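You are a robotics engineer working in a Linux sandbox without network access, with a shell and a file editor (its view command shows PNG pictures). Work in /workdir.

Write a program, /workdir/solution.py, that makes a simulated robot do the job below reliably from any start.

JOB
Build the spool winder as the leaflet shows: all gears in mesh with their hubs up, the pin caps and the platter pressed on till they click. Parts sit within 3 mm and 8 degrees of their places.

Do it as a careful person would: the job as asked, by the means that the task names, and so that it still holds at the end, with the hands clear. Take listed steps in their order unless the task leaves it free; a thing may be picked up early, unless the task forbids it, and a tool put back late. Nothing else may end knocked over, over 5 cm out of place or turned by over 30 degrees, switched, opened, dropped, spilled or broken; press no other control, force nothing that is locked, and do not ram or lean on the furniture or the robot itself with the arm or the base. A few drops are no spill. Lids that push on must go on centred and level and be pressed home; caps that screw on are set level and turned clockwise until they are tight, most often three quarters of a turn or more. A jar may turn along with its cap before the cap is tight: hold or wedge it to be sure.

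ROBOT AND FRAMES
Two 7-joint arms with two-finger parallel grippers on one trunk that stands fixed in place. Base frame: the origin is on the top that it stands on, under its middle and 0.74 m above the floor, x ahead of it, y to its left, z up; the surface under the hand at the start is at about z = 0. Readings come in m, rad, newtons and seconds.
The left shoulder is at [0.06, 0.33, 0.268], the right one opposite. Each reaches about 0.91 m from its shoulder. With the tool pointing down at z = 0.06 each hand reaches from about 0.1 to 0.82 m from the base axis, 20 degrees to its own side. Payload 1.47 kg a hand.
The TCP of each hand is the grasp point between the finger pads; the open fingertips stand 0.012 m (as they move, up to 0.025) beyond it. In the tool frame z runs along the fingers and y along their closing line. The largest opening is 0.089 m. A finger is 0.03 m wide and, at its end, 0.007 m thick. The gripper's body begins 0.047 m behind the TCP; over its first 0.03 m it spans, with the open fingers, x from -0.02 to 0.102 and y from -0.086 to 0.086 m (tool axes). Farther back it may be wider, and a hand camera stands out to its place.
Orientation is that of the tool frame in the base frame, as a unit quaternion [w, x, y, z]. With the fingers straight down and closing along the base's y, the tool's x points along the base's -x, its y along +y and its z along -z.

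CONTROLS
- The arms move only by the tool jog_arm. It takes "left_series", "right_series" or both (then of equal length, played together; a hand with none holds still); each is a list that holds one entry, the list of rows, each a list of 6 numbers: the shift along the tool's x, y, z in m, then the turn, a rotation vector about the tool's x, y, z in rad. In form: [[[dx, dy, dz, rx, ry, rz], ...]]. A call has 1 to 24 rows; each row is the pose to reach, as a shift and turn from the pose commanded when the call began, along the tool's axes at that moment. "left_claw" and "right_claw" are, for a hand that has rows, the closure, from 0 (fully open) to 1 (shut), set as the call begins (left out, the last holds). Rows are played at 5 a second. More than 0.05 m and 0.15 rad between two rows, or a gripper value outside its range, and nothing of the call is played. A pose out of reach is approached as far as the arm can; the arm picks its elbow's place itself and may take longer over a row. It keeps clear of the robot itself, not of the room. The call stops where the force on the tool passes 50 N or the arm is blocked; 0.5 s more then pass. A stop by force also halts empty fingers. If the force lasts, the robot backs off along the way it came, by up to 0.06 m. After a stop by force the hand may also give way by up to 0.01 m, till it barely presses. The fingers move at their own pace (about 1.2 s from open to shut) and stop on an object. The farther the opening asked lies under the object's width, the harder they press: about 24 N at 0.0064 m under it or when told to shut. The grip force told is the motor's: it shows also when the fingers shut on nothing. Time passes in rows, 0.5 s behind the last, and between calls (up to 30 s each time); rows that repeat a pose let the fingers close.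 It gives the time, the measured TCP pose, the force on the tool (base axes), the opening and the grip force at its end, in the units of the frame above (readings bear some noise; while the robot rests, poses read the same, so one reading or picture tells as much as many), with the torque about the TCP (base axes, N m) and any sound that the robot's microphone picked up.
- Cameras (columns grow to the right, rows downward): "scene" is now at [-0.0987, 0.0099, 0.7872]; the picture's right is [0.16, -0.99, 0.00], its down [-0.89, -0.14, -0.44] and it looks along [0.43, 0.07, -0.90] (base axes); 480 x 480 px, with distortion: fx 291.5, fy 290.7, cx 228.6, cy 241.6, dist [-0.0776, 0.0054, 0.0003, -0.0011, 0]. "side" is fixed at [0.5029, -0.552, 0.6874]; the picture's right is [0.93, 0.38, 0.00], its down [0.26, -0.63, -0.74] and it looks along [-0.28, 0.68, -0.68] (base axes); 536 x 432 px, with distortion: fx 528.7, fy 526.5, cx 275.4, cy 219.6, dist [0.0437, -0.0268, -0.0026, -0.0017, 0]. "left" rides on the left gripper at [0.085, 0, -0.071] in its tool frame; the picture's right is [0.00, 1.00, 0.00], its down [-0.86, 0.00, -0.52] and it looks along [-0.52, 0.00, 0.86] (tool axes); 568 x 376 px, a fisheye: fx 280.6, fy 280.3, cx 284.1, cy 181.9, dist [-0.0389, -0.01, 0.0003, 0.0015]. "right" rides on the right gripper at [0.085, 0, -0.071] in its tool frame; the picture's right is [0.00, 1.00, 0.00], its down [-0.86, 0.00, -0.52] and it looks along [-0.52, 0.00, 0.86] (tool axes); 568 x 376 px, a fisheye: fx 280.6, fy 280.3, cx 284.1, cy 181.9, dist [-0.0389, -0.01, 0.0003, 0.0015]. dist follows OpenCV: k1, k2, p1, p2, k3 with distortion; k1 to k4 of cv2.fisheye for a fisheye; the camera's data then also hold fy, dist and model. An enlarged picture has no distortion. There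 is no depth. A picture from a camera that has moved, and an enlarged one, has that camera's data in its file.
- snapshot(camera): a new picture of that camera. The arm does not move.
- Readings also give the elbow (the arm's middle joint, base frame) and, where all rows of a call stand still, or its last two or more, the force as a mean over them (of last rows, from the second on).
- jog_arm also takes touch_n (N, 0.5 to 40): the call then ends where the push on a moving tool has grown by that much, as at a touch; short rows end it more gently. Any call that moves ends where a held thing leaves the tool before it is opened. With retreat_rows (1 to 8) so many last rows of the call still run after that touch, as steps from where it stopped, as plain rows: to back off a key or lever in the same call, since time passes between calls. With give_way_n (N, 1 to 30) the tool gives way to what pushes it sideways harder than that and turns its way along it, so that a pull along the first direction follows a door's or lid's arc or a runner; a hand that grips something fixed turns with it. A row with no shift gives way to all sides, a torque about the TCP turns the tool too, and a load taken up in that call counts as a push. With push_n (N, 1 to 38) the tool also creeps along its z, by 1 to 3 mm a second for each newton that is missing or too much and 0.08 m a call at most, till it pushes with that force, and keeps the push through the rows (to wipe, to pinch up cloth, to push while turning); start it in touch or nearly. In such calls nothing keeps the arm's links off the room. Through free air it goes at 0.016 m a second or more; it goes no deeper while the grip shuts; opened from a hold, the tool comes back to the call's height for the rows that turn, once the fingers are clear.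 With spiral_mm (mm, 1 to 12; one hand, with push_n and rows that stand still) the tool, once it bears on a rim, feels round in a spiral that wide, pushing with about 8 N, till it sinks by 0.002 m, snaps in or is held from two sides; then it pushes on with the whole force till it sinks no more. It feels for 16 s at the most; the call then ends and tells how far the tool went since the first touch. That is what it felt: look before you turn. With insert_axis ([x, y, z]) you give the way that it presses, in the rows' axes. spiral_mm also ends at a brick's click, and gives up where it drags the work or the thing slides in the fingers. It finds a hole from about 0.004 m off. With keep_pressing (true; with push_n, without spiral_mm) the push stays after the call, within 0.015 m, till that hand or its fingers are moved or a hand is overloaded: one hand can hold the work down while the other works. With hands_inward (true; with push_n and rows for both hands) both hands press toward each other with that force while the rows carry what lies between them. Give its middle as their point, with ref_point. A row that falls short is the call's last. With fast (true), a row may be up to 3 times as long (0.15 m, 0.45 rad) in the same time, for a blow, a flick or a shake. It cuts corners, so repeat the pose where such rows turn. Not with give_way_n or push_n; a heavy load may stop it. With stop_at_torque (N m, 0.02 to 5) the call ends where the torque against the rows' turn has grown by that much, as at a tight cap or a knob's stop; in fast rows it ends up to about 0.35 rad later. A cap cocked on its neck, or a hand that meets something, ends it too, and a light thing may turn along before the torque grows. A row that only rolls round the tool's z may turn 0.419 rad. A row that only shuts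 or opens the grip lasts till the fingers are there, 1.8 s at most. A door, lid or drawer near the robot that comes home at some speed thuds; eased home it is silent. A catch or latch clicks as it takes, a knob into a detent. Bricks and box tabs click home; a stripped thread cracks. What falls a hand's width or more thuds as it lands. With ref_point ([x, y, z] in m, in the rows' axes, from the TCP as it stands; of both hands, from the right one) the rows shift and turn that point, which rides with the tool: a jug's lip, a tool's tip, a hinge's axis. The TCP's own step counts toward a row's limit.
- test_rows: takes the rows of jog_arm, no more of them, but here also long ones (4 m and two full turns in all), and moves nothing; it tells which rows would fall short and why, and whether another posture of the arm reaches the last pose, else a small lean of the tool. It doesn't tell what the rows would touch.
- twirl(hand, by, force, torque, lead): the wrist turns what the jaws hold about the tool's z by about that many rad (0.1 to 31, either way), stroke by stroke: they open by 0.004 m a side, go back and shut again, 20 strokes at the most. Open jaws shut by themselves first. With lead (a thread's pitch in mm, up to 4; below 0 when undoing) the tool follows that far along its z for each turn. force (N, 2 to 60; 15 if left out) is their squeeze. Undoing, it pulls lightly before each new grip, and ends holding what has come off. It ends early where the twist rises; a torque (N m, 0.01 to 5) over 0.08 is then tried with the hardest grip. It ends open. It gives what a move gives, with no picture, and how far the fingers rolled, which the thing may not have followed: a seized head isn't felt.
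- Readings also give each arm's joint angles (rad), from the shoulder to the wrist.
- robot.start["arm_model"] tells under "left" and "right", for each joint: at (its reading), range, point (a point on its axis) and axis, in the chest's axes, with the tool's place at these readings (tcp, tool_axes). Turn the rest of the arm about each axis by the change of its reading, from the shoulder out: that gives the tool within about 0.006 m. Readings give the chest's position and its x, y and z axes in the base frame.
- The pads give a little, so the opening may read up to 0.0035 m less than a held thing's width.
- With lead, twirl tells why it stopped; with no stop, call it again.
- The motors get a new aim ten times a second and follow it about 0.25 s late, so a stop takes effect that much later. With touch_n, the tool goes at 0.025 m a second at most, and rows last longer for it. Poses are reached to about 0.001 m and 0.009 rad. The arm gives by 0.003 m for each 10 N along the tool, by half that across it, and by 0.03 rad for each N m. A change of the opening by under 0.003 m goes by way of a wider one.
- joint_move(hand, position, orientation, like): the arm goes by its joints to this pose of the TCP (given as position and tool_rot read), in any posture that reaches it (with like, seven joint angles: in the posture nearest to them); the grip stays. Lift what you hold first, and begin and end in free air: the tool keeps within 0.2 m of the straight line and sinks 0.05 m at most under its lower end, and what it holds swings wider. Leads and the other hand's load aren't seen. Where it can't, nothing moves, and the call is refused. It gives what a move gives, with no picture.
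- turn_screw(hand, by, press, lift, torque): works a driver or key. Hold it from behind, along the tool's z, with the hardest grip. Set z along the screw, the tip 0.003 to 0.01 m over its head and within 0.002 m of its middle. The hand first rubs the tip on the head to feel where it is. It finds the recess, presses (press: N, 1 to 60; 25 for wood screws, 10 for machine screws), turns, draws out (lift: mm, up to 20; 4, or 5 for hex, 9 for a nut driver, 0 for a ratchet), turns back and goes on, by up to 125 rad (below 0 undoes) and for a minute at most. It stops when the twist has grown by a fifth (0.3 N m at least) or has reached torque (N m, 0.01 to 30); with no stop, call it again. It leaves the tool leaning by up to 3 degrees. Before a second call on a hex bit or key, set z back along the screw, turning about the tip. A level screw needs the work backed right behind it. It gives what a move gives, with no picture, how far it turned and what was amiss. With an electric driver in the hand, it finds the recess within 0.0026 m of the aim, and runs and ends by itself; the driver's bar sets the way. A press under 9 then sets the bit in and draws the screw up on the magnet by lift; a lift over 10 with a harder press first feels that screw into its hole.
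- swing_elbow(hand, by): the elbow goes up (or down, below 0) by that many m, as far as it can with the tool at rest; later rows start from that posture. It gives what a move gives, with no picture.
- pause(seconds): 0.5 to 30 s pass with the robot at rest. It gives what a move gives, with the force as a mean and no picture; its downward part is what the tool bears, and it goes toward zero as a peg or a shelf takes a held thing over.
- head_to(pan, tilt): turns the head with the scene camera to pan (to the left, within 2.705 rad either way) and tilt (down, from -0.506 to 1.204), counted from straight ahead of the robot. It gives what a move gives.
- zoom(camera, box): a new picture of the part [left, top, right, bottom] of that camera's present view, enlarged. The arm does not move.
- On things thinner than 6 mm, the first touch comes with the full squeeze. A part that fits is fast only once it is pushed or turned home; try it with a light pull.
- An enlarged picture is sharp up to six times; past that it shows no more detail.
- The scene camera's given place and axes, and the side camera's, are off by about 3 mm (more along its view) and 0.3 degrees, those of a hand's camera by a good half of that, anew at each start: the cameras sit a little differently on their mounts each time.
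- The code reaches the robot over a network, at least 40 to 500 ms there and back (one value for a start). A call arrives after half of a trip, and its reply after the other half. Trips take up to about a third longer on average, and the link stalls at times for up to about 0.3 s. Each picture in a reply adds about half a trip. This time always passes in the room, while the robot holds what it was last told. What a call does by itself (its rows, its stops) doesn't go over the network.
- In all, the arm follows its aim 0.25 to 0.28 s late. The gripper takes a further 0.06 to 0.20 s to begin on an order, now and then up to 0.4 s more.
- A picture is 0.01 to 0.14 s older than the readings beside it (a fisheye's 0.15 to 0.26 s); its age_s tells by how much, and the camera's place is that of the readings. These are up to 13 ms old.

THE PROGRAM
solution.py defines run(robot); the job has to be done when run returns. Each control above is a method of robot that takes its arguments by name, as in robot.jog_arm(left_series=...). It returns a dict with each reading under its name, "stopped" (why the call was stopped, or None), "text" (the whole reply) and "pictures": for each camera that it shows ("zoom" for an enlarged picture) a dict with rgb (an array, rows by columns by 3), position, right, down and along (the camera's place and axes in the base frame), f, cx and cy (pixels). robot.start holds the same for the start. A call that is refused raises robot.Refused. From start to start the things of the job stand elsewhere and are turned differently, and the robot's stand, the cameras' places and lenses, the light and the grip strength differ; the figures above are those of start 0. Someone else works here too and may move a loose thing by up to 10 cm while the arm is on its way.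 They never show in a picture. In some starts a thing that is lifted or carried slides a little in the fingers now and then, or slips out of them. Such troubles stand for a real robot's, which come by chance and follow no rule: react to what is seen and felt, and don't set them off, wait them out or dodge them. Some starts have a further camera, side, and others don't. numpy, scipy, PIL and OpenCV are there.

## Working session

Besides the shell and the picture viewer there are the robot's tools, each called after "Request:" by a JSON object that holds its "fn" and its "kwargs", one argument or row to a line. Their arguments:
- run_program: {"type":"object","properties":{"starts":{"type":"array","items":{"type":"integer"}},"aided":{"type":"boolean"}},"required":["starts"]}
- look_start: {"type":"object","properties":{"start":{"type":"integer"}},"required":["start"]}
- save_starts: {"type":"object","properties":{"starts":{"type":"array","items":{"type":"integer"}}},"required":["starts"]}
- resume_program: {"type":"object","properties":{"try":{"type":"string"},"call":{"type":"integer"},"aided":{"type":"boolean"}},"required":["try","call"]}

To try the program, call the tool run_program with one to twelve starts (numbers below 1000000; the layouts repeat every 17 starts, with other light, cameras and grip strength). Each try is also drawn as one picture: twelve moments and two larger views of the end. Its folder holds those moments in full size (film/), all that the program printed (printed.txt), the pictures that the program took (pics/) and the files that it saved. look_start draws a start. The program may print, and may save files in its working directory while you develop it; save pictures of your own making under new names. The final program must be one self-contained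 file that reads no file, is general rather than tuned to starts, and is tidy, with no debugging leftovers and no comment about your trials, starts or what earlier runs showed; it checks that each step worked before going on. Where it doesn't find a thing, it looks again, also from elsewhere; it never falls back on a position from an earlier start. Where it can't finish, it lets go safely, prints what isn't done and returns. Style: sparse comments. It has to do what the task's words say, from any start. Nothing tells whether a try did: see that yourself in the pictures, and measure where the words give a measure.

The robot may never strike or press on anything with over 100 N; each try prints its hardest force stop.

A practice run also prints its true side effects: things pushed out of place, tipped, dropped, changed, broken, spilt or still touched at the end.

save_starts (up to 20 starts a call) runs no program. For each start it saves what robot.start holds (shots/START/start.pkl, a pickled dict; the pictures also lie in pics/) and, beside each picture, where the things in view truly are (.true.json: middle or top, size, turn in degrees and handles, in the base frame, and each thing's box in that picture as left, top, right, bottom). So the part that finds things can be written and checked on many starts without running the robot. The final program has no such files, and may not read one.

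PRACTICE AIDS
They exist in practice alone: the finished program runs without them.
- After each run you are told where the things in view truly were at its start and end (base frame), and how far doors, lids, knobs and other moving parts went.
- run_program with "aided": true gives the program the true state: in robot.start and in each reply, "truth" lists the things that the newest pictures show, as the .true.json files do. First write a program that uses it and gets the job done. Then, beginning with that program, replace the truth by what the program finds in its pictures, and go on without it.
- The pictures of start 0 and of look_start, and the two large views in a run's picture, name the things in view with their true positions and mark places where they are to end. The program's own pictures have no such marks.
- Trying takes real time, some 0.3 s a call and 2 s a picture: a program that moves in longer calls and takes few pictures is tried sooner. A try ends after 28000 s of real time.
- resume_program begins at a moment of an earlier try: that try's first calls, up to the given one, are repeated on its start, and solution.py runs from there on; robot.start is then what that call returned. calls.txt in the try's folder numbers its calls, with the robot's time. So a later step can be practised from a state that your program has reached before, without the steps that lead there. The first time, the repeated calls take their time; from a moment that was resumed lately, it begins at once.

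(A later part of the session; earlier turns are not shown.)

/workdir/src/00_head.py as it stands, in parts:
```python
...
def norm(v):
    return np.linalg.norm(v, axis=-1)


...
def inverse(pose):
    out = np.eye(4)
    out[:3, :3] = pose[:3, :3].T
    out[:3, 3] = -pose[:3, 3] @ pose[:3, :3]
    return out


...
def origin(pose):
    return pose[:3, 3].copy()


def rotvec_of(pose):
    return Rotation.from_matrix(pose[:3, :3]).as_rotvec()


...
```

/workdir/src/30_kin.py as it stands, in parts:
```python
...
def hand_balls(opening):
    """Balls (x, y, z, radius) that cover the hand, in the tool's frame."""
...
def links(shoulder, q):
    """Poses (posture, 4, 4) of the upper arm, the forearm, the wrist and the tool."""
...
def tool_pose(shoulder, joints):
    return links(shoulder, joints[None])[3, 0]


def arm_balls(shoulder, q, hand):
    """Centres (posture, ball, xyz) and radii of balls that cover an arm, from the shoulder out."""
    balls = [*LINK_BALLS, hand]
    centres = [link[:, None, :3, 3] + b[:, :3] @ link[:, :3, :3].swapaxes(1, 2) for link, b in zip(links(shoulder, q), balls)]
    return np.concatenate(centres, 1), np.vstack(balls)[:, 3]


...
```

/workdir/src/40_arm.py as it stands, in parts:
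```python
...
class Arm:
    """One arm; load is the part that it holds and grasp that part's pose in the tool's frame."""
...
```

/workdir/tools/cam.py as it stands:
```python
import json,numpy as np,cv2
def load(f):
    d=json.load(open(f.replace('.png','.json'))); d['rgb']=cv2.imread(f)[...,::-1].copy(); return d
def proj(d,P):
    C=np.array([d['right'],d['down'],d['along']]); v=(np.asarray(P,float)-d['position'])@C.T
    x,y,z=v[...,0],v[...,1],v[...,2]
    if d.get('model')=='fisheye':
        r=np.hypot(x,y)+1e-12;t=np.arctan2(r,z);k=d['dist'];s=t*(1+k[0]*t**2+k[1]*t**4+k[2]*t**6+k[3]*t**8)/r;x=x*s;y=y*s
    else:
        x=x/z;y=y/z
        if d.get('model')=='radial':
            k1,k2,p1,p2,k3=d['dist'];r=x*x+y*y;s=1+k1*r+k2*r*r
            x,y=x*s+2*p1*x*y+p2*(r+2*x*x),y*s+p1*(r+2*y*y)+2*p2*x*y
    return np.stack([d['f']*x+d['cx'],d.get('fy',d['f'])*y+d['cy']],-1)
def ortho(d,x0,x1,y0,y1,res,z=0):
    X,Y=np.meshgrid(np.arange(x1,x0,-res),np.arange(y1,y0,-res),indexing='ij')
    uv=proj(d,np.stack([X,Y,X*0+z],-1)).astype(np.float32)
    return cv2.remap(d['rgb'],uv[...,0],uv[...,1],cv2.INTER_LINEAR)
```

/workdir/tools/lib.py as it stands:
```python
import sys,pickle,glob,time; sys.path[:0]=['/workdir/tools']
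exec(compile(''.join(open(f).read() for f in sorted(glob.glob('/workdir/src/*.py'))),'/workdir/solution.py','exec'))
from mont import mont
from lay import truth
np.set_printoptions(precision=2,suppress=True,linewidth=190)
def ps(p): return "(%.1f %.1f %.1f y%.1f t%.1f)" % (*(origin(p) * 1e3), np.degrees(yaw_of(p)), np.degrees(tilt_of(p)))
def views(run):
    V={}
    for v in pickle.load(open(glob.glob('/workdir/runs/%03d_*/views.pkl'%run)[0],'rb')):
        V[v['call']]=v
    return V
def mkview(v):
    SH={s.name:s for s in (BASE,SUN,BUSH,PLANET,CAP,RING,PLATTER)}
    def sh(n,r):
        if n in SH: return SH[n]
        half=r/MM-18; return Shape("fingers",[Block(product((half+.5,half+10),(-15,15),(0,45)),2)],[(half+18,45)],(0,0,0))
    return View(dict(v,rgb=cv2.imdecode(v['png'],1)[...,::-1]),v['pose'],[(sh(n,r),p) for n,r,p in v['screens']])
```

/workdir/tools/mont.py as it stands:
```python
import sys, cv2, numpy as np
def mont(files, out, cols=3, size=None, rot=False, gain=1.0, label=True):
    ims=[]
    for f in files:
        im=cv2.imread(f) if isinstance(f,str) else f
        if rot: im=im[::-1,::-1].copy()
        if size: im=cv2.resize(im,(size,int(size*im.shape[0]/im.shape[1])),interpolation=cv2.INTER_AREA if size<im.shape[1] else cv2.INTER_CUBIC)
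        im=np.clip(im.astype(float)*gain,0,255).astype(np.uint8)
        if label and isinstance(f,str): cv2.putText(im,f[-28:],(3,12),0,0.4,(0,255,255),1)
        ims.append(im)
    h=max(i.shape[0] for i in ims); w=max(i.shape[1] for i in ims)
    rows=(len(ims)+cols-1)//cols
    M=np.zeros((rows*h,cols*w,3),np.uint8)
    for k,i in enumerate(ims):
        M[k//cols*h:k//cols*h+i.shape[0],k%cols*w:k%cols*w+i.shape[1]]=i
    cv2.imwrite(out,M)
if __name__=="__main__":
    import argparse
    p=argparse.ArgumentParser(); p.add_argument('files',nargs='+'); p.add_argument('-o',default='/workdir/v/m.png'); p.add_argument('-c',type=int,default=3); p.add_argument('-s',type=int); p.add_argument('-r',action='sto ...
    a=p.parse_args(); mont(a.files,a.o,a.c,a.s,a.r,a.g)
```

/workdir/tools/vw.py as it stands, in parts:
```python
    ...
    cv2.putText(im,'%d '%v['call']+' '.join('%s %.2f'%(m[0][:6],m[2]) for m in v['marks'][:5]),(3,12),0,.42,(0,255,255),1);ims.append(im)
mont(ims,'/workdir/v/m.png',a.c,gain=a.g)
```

```bash
cd /workdir; grep "##" runs/012*/log.txt | cut -c15- | sed 's/  */ /g' | cut -c1-170
```

```text
park [ 0.49 -0.4 0.01 2. 0. 1.3 0.07] [ 0. -0.95 0. 2. 0. 1.55 0. ] 3.19 5.1s [-0.9 -0.51 0.3 1.5 -2.71 -1.64 2.69] arm took another posture
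park [ 0.49 -0.4 0.01 2. 0.01 1.3 0.1 ] [ 0. -0.95 0. 2. 0. 1.55 0. ] 3.19 5.5s [-0.9 -0.51 0.3 1.5 -2.7 -1.64 2.68] arm took another posture
park [ 0.01 -0.5 -0.01 2.51 -0. 1.14 -2.5 ] [ 0. -0.95 0. 2. 0. 1.55 0. ] 3.20 7.7s [-0.92 -0.5 0.31 1.5 -2.69 -1.65 2.67] arm took another posture
park [ 0.27 0.09 0.03 1.91 -0.01 1.13 1.01] [ 0. -0.95 0. 2. 0. 1.55 0. ] 3.19 4.6s [-0.9 -0.5 0.3 1.5 -2.7 -1.64 2.68] arm took another posture
park [ 0.51 -0.4 -0. 2. -0.01 1.3 0.1 ] [ 0.05 -0.95 0.03 2. 0.02 1.55 0.1 ] 3.20 5.2s [ 1.01 -0.49 -0.29 1.5 2.68 -1.65 -2.54] arm took another posture
park [ 0.49 -0.41 0. 2.01 0.01 1.29 0.1 ] [ 0.05 -0.95 0.03 2. 0.02 1.55 0.1 ] 3.21 4.9s [ 1.04 -0.5 -0.3 1.5 2.67 -1.66 -2.53] arm took another posture
park [-0.02 -0.51 0.02 2.48 0.07 1.09 -2.52] [ 0.05 -0.95 0.03 2. 0.02 1.55 0.1 ] 3.20 4.7s [ 1.02 -0.5 -0.29 1.5 2.68 -1.65 -2.54] arm took another posture
park [ 0.32 0.09 -0.02 1.91 0. 1.13 1. ] [ 0.05 -0.95 0.03 2. 0.02 1.55 0.1 ] 3.20 6.3s [ 1.03 -0.49 -0.3 1.5 2.68 -1.65 -2.54] arm took another posture
park [ 0.49 -0.4 0.01 2. 0.01 1.3 0.09] [ 0. -0.7 0. 1.7 0. 1.6 0. ] 0.00 2.3s 
park [ 0.5 -0.4 -0. 2. 0. 1.3 0.1] [ 0. -0.7 0. 1.7 0. 1.6 0. ] 0.01 1.7s 
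park [ 0.01 -0.5 -0. 2.5 -0. 1.14 -2.5 ] [ 0. -0.7 0. 1.7 0. 1.6 0. ] 0.00 3.8s 
park [ 0.2 0.1 0.1 1.9 -0.01 1.14 1.01] [ 0. -0.7 0. 1.7 0. 1.6 0. ] 0.00 2.1s 
park [ 0.5 -0.4 0. 2. 0. 1.3 0.1] [ 0. -0.5 0. 1.3 0. 1.8 0. ] 0.00 2.6s 
park [ 0.43 -0.41 -0. 1.9 0. 1.37 0.09] [ 0. -0.5 0. 1.3 0. 1.8 0. ] 0.00 2.5s 
park [ 0.01 -0.5 -0.01 2.5 -0.01 1.14 -2.49] [ 0. -0.5 0. 1.3 0. 1.8 0. ] 0.01 4.0s 
park [ 0.21 0.1 0.1 1.9 -0.01 1.14 1.01] [ 0. -0.5 0. 1.3 0. 1.8 0. ] 0.01 2.3s 
park [ 0.43 -0.41 0. 1.9 0. 1.37 0.09] [ 0. -0.7 0. 1.5 0. 2.34 0. ] 0.00 2.8s 
park [ 0.49 -0.4 0.01 2. 0. 1.3 0.1 ] [ 0. -0.7 0. 1.5 0. 2.34 0. ] 0.01 2.3s 
park [ 0. -0.5 -0. 2.5 0. 1.14 -2.5 ] [ 0. -0.7 0. 1.5 0. 2.34 0. ] 0.01 3.8s 
park [ 0.18 0.1 0.13 1.9 -0.01 1.14 1.01] [ 0. -0.7 0. 1.5 0. 2.34 0. ] 0.00 2.6s 
plan [-0.61 -0.24 0.04 2.27 0.01 1.11 2.33] [ 0.52 -0.42 0. 2.27 0. 1.29 -0.47] 0.02 4.2s 
plan [ 0.51 -0.42 0.01 2.27 0. 1.29 -0.48] [ 0.41 -0.21 0. 1.92 0. 1.43 0.2 ] 0.05 1.8s [ 0.35 -0.21 0.04 1.92 0.01 1.43 0.19] 
plan [ 0.35 -0.21 0.04 1.92 0.01 1.43 0.19] [-0.31 -0.4 0. 2.38 0. 1.17 -0.24] 0.01 1.9s 
plan [-0.31 -0.4 -0.01 2.38 0. 1.17 -0.25] [-0.47 -0.58 0. 2.42 0. 1.3 -1.24] 0.03 2.1s 
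plan [-0.44 -0.58 -0.02 2.42 -0.01 1.3 -1.22] [-0.02 -0.02 0. 1.82 0. 1.34 2.5 ] 0.10 5.2s [-0.12 -0.03 0.1 1.82 -0. 1.34 2.5 ] 
plan [-0.12 -0.03 0.1 1.82 -0. 1.34 2.5 ] [ 0.07 0.17 0. 1.79 0. 1.19 -1.16] 0.09 5.2s [-0.01 0.16 0.09 1.79 -0.02 1.19 -1.15] 
plan [-0.01 0.16 0.09 1.79 -0.02 1.19 -1.15] [ 0.03 -0.56 0. 2.59 0. 1.1 -2. ] 0.02 2.1s 
plan [ 0.05 -0.56 -0.02 2.6 -0.01 1.1 -1.99] [ 0.18 -0.14 0. 2.11 0. 1.17 2.17] 0.08 5.6s [ 0.1 -0.14 0.07 2.11 0.01 1.17 2.16] 
plan [ 0.1 -0.14 0.07 2.11 0.01 1.17 2.16] [-0.07 -0.66 0. 2.55 0. 1.26 -2.28] 0.04 6.0s 
plan [-0.03 -0.67 -0.03 2.55 -0.02 1.25 -2.25] [ 0.15 -0.12 0. 2.12 0. 1.14 -1.25] 0.03 2.3s 
plan [ 0.12 -0.12 0.03 2.12 0. 1.15 -1.24] [0.02 0.06 0. 1.82 0. 1.26 1.32] 0.00 3.9s 
plan [0.01 0.06 0. 1.82 0. 1.27 1.32] [ 0.29 -0.57 0. 2.55 0. 1.15 1.49] 0.03 2.0s 
plan [ 0.26 -0.57 0.03 2.56 0.02 1.15 1.48] [-0.49 -0.53 0. 2.51 0. 1.16 -2.18] 0.04 5.1s 
plan [-0.45 -0.53 -0.04 2.51 -0.02 1.16 -2.16] [ 0.6 0.07 0. 1.93 0. 1.14 -0.15] 0.16 3.3s [ 0.45 0.07 0.16 1.93 -0.01 1.14 -0.14] 
plan [ 0.45 0.07 0.16 1.93 -0.01 1.14 -0.14] [ 0.23 -0.45 0. 2.16 0. 1.44 1.14] 0.02 2.5s 
plan [ 0.21 -0.45 0.01 2.15 0.01 1.44 1.14] [-0.46 0.05 0. 1.75 0. 1.34 0.72] 0.09 2.5s [-0.36 0.05 -0.09 1.74 0. 1.35 0.72] 
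plan [-0.36 0.05 -0.09 1.74 0. 1.35 0.72] [-0.56 0.02 0. 2.01 0. 1.1 -0.09] 0.14 2.7s [-0.42 0.03 -0.14 2.01 0. 1.11 -0.09] 
plan [-0.42 0.03 -0.14 2.01 0. 1.11 -0.09] [ 0.14 0.11 0. 1.74 0. 1.29 -2.47] 0.05 3.9s [ 0.09 0.1 0.05 1.74 -0. 1.29 -2.47] 
plan [ 0.09 0.1 0.05 1.74 -0. 1.29 -2.47] [ 0.52 -0.09 0. 2.12 0. 1.12 2. ] 0.07 6.0s [ 0.45 -0.09 0.07 2.12 0.01 1.12 2. ] 
plan [ 0.45 -0.09 0.07 2.12 0.01 1.12 2. ] [ 0.43 -0.11 0. 1.89 0. 1.36 -1.5 ] 0.09 5.0s [ 0.52 -0.11 -0.08 1.89 -0.01 1.35 -1.49] 
plan [ 0.52 -0.11 -0.08 1.89 -0.01 1.35 -1.49] [ 0.52 0.05 0. 1.67 0. 1.42 -1.74] 0.04 2.0s 
plan [ 0.56 0.05 -0.04 1.68 0.01 1.42 -1.75] [ 0.31 -0.36 0. 2.17 0. 1.33 -1.67] 0.01 1.6s 
plan [ 0.31 -0.37 -0.01 2.18 0. 1.33 -1.68] [-0.38 -0.34 0. 2.05 0. 1.44 -0.41] 0.02 3.3s 
plan [-0.36 -0.35 -0.01 2.05 -0.01 1.44 -0.41] [-0.19 -0.6 0. 2.53 0. 1.22 1.17] 0.01 2.8s 
plan [-0.2 -0.6 0.01 2.53 0. 1.22 1.17] [ 0.59 -0.11 0. 1.96 0. 1.29 0.69] 0.04 2.8s 
plan [ 0.55 -0.12 0.04 1.97 0.01 1.28 0.68] [ 0.07 0.03 0. 1.79 0. 1.32 -1.58] 0.24 4.3s [ 0.31 0.03 -0.24 1.79 0.01 1.32 -1.59] 
plan [ 0.31 0.03 -0.24 1.79 0.01 1.32 -1.59] [-0.39 0.2 0. 1.59 0. 1.36 -2.22] 0.00 1.8s 
plan [-0.39 0.2 -0. 1.59 0. 1.36 -2.22] [ 0.32 -0.47 0. 2.44 0. 1.17 -1.93] 0.01 2.2s 
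plan [ 0.33 -0.47 -0.01 2.44 -0. 1.18 -1.93] [ 0.26 -0.36 0. 2.21 0. 1.29 -0.23] 0.01 2.9s 
plan [ 0.25 -0.36 0.01 2.21 0.01 1.3 -0.24] [ 0.36 -0.17 0. 2.17 0. 1.15 -0.7 ] 0.01 1.6s 
```

```bash
cd /workdir
cat > /tmp/e.py <<'E'
import sys; sys.path[:0]=['/workdir/tools']
from lib import *
S=np.zeros(3)
def sv(q):
    q=np.array(q,float); T=tool_pose(S,q); J=np.array([np.r_[origin(d),rotvec_of(d)] for d in (inverse(T)@tool_pose(S,q+1e-5*e) for e in np.eye(7))]).T/1e-5
    s=np.linalg.svd(J)[1]; return "%.3f %.4f"%(s[-1],s.prod())
for n,q in [("FAIL",[0,-.95,0,2,0,1.55,0]),("FAIL",[-.07,-.9,-.26,2.35,1.25,.5,-.6]),("shift",[.08,-.94,-.18,2.2,.63,.86,-.3]),("got",[-.4,-.9,0,2.1,1,1.1,-.5]),("got",[-.2,-.9,-.1,2.2,.8,1.1,-.4]),("got",[.5,-.9,-.8,2,-2.6,-.4,3]),("got",[-.9,-.5,.3,1.5,-2.7,-1.64,2.68]),("ok",[0,-.7,0,1.7,0,1.6,0]),("ok",[0,-.5,0,1.3,0,1.8,0]),("ok",[0,-.7,0,1.5,0,2.34,0]),("ok",[0,-1.2,0,2,0,1.55,0]),("ok",[.5,-.7,-.2,1.7,1.3,-.1,-1.3]),("ok",[.3,-.9,-.6,2.1,-1.2,-.1,1.6]),("ok",[0,-.66,0,2.55,0,1.26,0])]:
    L=links(np.array([.06,.33,.268]),np.array([q],float))[:,0,:3,3]
    print(n,q,sv(q),L[1],L[2],L[3])
E
python3 /tmp/e.py; grep -B12 -m3 "## park" runs/012*/log.txt | cut -c1-140 | tail -22
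```

```text
FAIL [0, -0.95, 0, 2, 0, 1.55, 0] 0.180 0.0661 [-0.15  0.33  0.48] [0.11 0.33 0.72] [0.3  0.33 0.55]
FAIL [-0.07, -0.9, -0.26, 2.35, 1.25, 0.5, -0.6] 0.153 0.0338 [-0.14  0.33  0.49] [0.18 0.23 0.6 ] [0.44 0.22 0.62]
shift [0.08, -0.94, -0.18, 2.2, 0.63, 0.86, -0.3] 0.193 0.0577 [-0.14  0.3   0.48] [0.16 0.27 0.66] [0.4  0.35 0.63]
got [-0.4, -0.9, 0, 2.1, 1, 1.1, -0.5] 0.193 0.0622 [-0.12  0.41  0.49] [0.15 0.29 0.69] [0.4  0.36 0.66]
got [-0.2, -0.9, -0.1, 2.2, 0.8, 1.1, -0.4] 0.195 0.0595 [-0.13  0.36  0.49] [0.16 0.27 0.66] [0.4  0.35 0.59]
got [0.5, -0.9, -0.8, 2, -2.6, -0.4, 3] 0.162 0.0381 [-0.1   0.2   0.48] [0.19 0.08 0.62] [0.43 0.18 0.6 ]
got [-0.9, -0.5, 0.3, 1.5, -2.7, -1.64, 2.68] 0.121 0.0355 [0.01 0.42 0.55] [0.23 0.29 0.79] [0.3  0.33 0.55]
ok [0, -0.7, 0, 1.7, 0, 1.6, 0] 0.152 0.0626 [-0.09  0.33  0.53] [0.16 0.33 0.78] [0.35 0.33 0.6 ]
ok [0, -0.5, 0, 1.3, 0, 1.8, 0] 0.110 0.0432 [-0.03  0.33  0.55] [0.16 0.33 0.84] [0.35 0.33 0.67]
ok [0, -0.7, 0, 1.5, 0, 2.34, 0] 0.135 0.0411 [-0.09  0.33  0.53] [0.1  0.33 0.82] [0.18 0.33 0.57]
ok [0, -1.2, 0, 2, 0, 1.55, 0] 0.180 0.0693 [-0.19  0.33  0.42] [-0.    0.33  0.72] [0.23 0.33 0.6 ]
ok [0.5, -0.7, -0.2, 1.7, 1.3, -0.1, -1.3] 0.053 0.0129 [-0.07  0.25  0.53] [0.18 0.3  0.77] [0.39 0.26 0.91]
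ok [0.3, -0.9, -0.6, 2.1, -1.2, -0.1, 1.6] 0.074 0.0175 [-0.12  0.24  0.48] [0.17 0.14 0.63] [0.4  0.15 0.77]
ok [0, -0.66, 0, 2.55, 0, 1.26, 0] 0.199 0.0436 [-0.08  0.33  0.53] [0.27 0.33 0.5 ] [0.35 0.33 0.25]
   3     5    joint r 1 []  -> [ 397.7 -105.2  394.7] F [0.9, 0.3, -0.4] w 0.0887 0.1 q [ 0.5 -0.4  0.   2.   0.   1.4 -0.5]  
   4     7    joint r 1 []  -> [ 419.7 -131.4  403.4] F [-0.2, 0.1, 0.4] w 0.0887 0.1 q [ 0.5 -0.4  0.   2.   0.   1.3  0.1]  
   5    12    joint r 1 []  -> [ 302.8 -329.8  546. ] F [0.4, 0.4, 0.4] w 0.0887 0.1 q [-0.9 -0.5  0.3  1.5 -2.7 -1.6  2.7]  
   5    12 ## park [ 0.49 -0.4   0.01  2.    0.    1.3   0.07] [ 0.   -0.95  0.    2.    0.    1.55  0.  ] 3.19 5.1s [-0.9  -0.51  0.3   1.5
   6    14    joint r 1 []  -> [ 437.2 -214.2  643.4] F [0.4, 0.1, -0.1] w 0.0887 0.1 q [-0.6 -0.5  0.2  1.6 -2.2 -1.   2.2]  
   7    15    joint r 1 []  -> [ 490.8 -180.6  775.8] F [-0.5, 0.7, 0.5] w 0.0887 0.0 q [-0.3 -0.5  0.2  1.7 -1.6 -0.4  1.7]  
   8    17    joint r 1 []  -> [ 543.7 -238.6  771.3] F [-0.6, 0.0, 0.2] w 0.0887 0.0 q [-0.1 -0.4  0.1  1.8 -1.   0.1  1.1]  
   9    19    joint r 1 []  -> [ 555.2 -230.   586.3] F [0.3, 0.2, 0.1] w 0.0887 0.0 q [ 0.2 -0.4  0.1  1.9 -0.5  0.7  0.6]  
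  10    21    joint r 1 []  -> [ 420.9 -132.2  403.9] F [0.4, 0.2, -0.5] w 0.0887 0.1 q [ 0.5 -0.4  0.   2.   0.   1.3  0.1]  
  11    26    joint r 1 []  -> [ 303.1 -329.8  546.1] F [-0.5, -0.6, 0.8] w 0.0887 0.1 q [-0.9 -0.5  0.3  1.5 -2.7 -1.6  2.7]  
  11    26 ## park [ 0.49 -0.4   0.01  2.    0.01  1.3   0.1 ] [ 0.   -0.95  0.    2.    0.    1.55  0.  ] 3.19 5.5s [-0.9  -0.51  0.3   1.5
  12    28    joint r 1 []  -> [ 390.6 -282.9  568.4] F [-0.7, 0.1, -0.9] w 0.0887 0.1 q [-0.8 -0.5  0.3  1.6 -2.4 -1.3  2.1]  
  13    30    joint r 1 []  -> [ 456.4 -248.2  618.8] F [0.1, -0.3, 0.2] w 0.0887 0.0 q [-0.7 -0.5  0.2  1.7 -2.1 -1.   1.5]  
  14    31    joint r 1 []  -> [ 504.2 -253.9  670.2] F [0.4, -0.8, -0.4] w 0.0887 0.1 q [-0.6 -0.5  0.2  1.8 -1.8 -0.7  0.9]  
  15    33    joint r 1 []  -> [ 539.4 -298.3  689.2] F [0.3, 0.0, -0.2] w 0.0887 0.1 q [-0.4 -0.5  0.1  2.  -1.5 -0.3  0.3]  
  16    35    joint r 1 []  -> [ 564.2 -361.1  648.7] F [0.0, -0.8, 0.7] w 0.0887 0.0 q [-0.3 -0.5  0.1  2.1 -1.2 -0.  -0.3]  
  17    37    joint r 1 []  -> [ 566.2 -410.2  552.2] F [-0.4, -1.2, -0.3] w 0.0887 0.0 q [-0.2 -0.5  0.1  2.2 -0.9  0.3 -0.9]  
  18    38    joint r 1 []  -> [ 532.2 -419.2  419.5] F [0.2, 0.4, 1.3] w 0.0887 0.0 q [-0.1 -0.5  0.   2.3 -0.5  0.6 -1.5]  
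  19    40    joint r 1 []  -> [ 456.  -378.7  292.1] F [-1.0, -1.0, -0.6] w 0.0887 0.0 q [-0.1 -0.5  0.   2.4 -0.2  0.9 -2.1]  
  20    42    joint r 1 []  -> [ 385.1 -329.5  231.2] F [0.0, -0.1, 0.2] w 0.0887 0.2 q [ 0.  -0.5 -0.   2.5 -0.   1.1 -2.5]  
  21    49    joint r 1 []  -> [ 302.9 -329.7  546.4] F [-0.2, -0.2, 1.0] w 0.0887 0.1 q [-0.9 -0.5  0.3  1.5 -2.7 -1.6  2.7]  
  21    49 ## park [ 0.01 -0.5  -0.01  2.51 -0.    1.14 -2.5 ] [ 0.   -0.95  0.    2.    0.    1.55  0.  ] 3.20 7.7s [-0.92 -0.5   0.31  1.5
```

```bash
cd /workdir; grep -E "^ +108 " runs/011*/log.txt | cut -c100-500; grep -n "" runs/011*/calls.txt | sed -n '108,110p' | cut -c1-600; cat > /tmp/e.py <<'E'
import sys; sys.path[:0]=['/workdir/tools']
from cam import *; from mont import mont
ims=[]
for s,c in ((9,'left'),(9,'scene'),(6,'side'),(0,'left')):
    d=load(f'/workdir/shots/{s}/pics/000_{c}.png'); im=ortho(d,.1,.8,.3,.7,.001)[...,::-1].copy()
    for y in (.45,.5,.55,.6): cv2.line(im,(int((.7-y)*1e3),0),(int((.7-y)*1e3),700),(0,0,255),1); cv2.putText(im,str(y),(int((.7-y)*1e3),12),0,.4,(0,0,255))
    ims.append(im)
mont(ims,'/workdir/v/m.png',4,gain=1.3)
E
python3 /tmp/e.py
```

```text
1  2.   0.2  0.6 -0.1] stopped (left hand): the arm was blocked (forearm on something outside); the commanded pose is now the measured one {'the left forearm leant on something, up to 78 N': '', 'hardest press of base, trunk or arm so far': '59 N', 'stops so far': 1, 'stopped (left hand)': 'the arm was blocked (forearm on something outside); the commanded pose is now the measured one'}
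108:108 200.8 s joint_move
109:109 202.6 s joint_move
110:110 204.4 s joint_move
```

View /workdir/v/m.png

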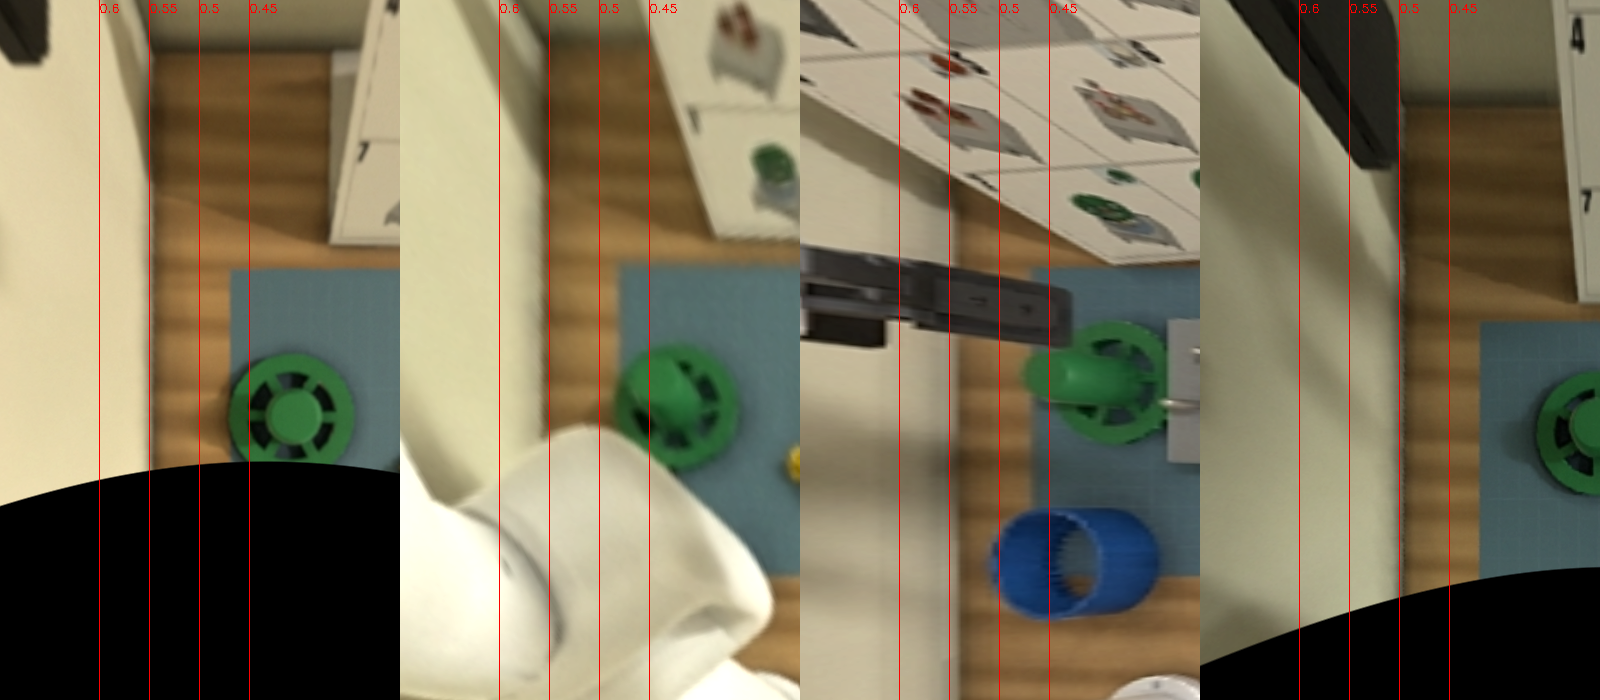

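```bash
cd /workdir; cat > tools/balls.py <<'E'
import sys; sys.path[:0]=['/workdir/tools']
from lib import *
from cam import load,proj
ims=[]
for s,c in ((1,'side'),(6,'side'),(13,'side'),(14,'side'),(9,'scene'),(6,'scene'),(8,'side'),(12,'scene'),(4,'side')):
    d=load(f'/workdir/shots/{s}/pics/000_{c}.png'); im=d['rgb'][...,::-1].copy()
    class R: start=pickle.load(open(f'/workdir/shots/{s}/start.pkl','rb'))
    for side in('left','right'):
        a=Arm(R,side); C,r=arm_balls(a.shoulder,a.joints[None],hand_balls(.089))
        for p,rr in zip(C[0],r):
            v=p-d['position']; 
            if v@d['along']<.15 or v@d['along']/norm(v)<.55: continue
            e1=np.cross(v,Z);e1/=norm(e1);e2=np.cross(v,e1);e2/=norm(e2);t=np.linspace(0,6.28,40)[:,None]
            cv2.polylines(im,[proj(d,p+rr*(np.cos(t)*e1+np.sin(t)*e2)).astype(np.int32)],True,(255,0,255) if side=='left' else (255,100,0),1)
    ims.append(im)
mont(ims,'/workdir/v/m.png',3)
E
python3 tools/balls.py
```

```text
(no output)
```

View /workdir/v/m.png

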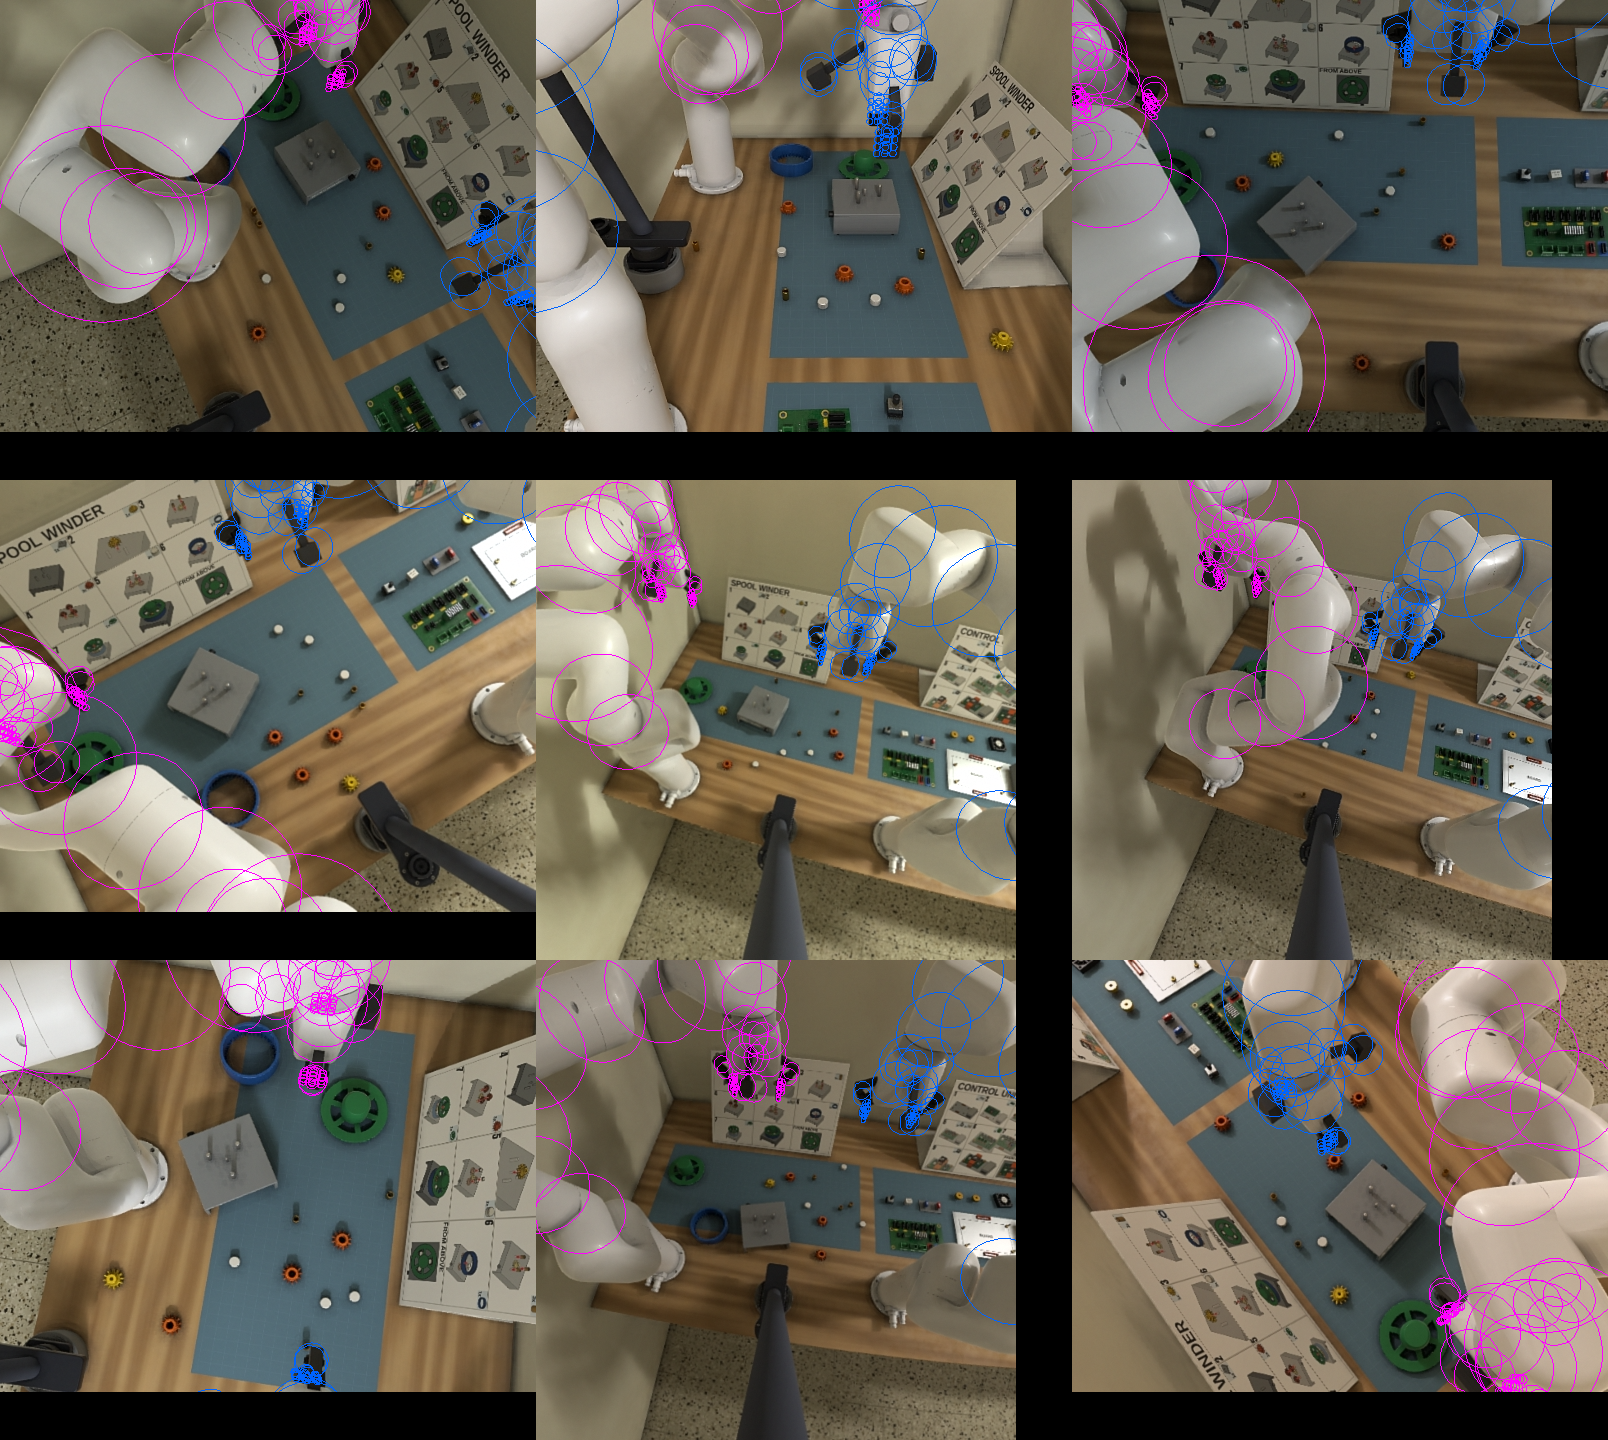

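```bash
cd /workdir && wc -l src/*.py dev/*.py tools/*.py && cat build.sh
```

```text
   91 src/00_head.py
  157 src/10_shapes.py
  138 src/20_fit.py
  114 src/30_kin.py
  101 src/40_arm.py
  110 src/50_bench.py
   45 dev/log.py
   92 dev/phys.py
   27 dev/t.py
   31 tools/ba.py
   26 tools/ba2.py
   16 tools/balls.py
   18 tools/cam.py
   47 tools/dims.py
   16 tools/kin0.py
   27 tools/lay.py
   17 tools/lib.py
   20 tools/mont.py
   12 tools/summ.py
   17 tools/vw.py
 1122 total
#!/bin/sh
# ./build.sh [dev files...]
cd /workdir; cat src/*.py > solution.py
for f in "$@"; do cat dev/$f.py >> solution.py; done
python3 -m py_compile solution.py
```

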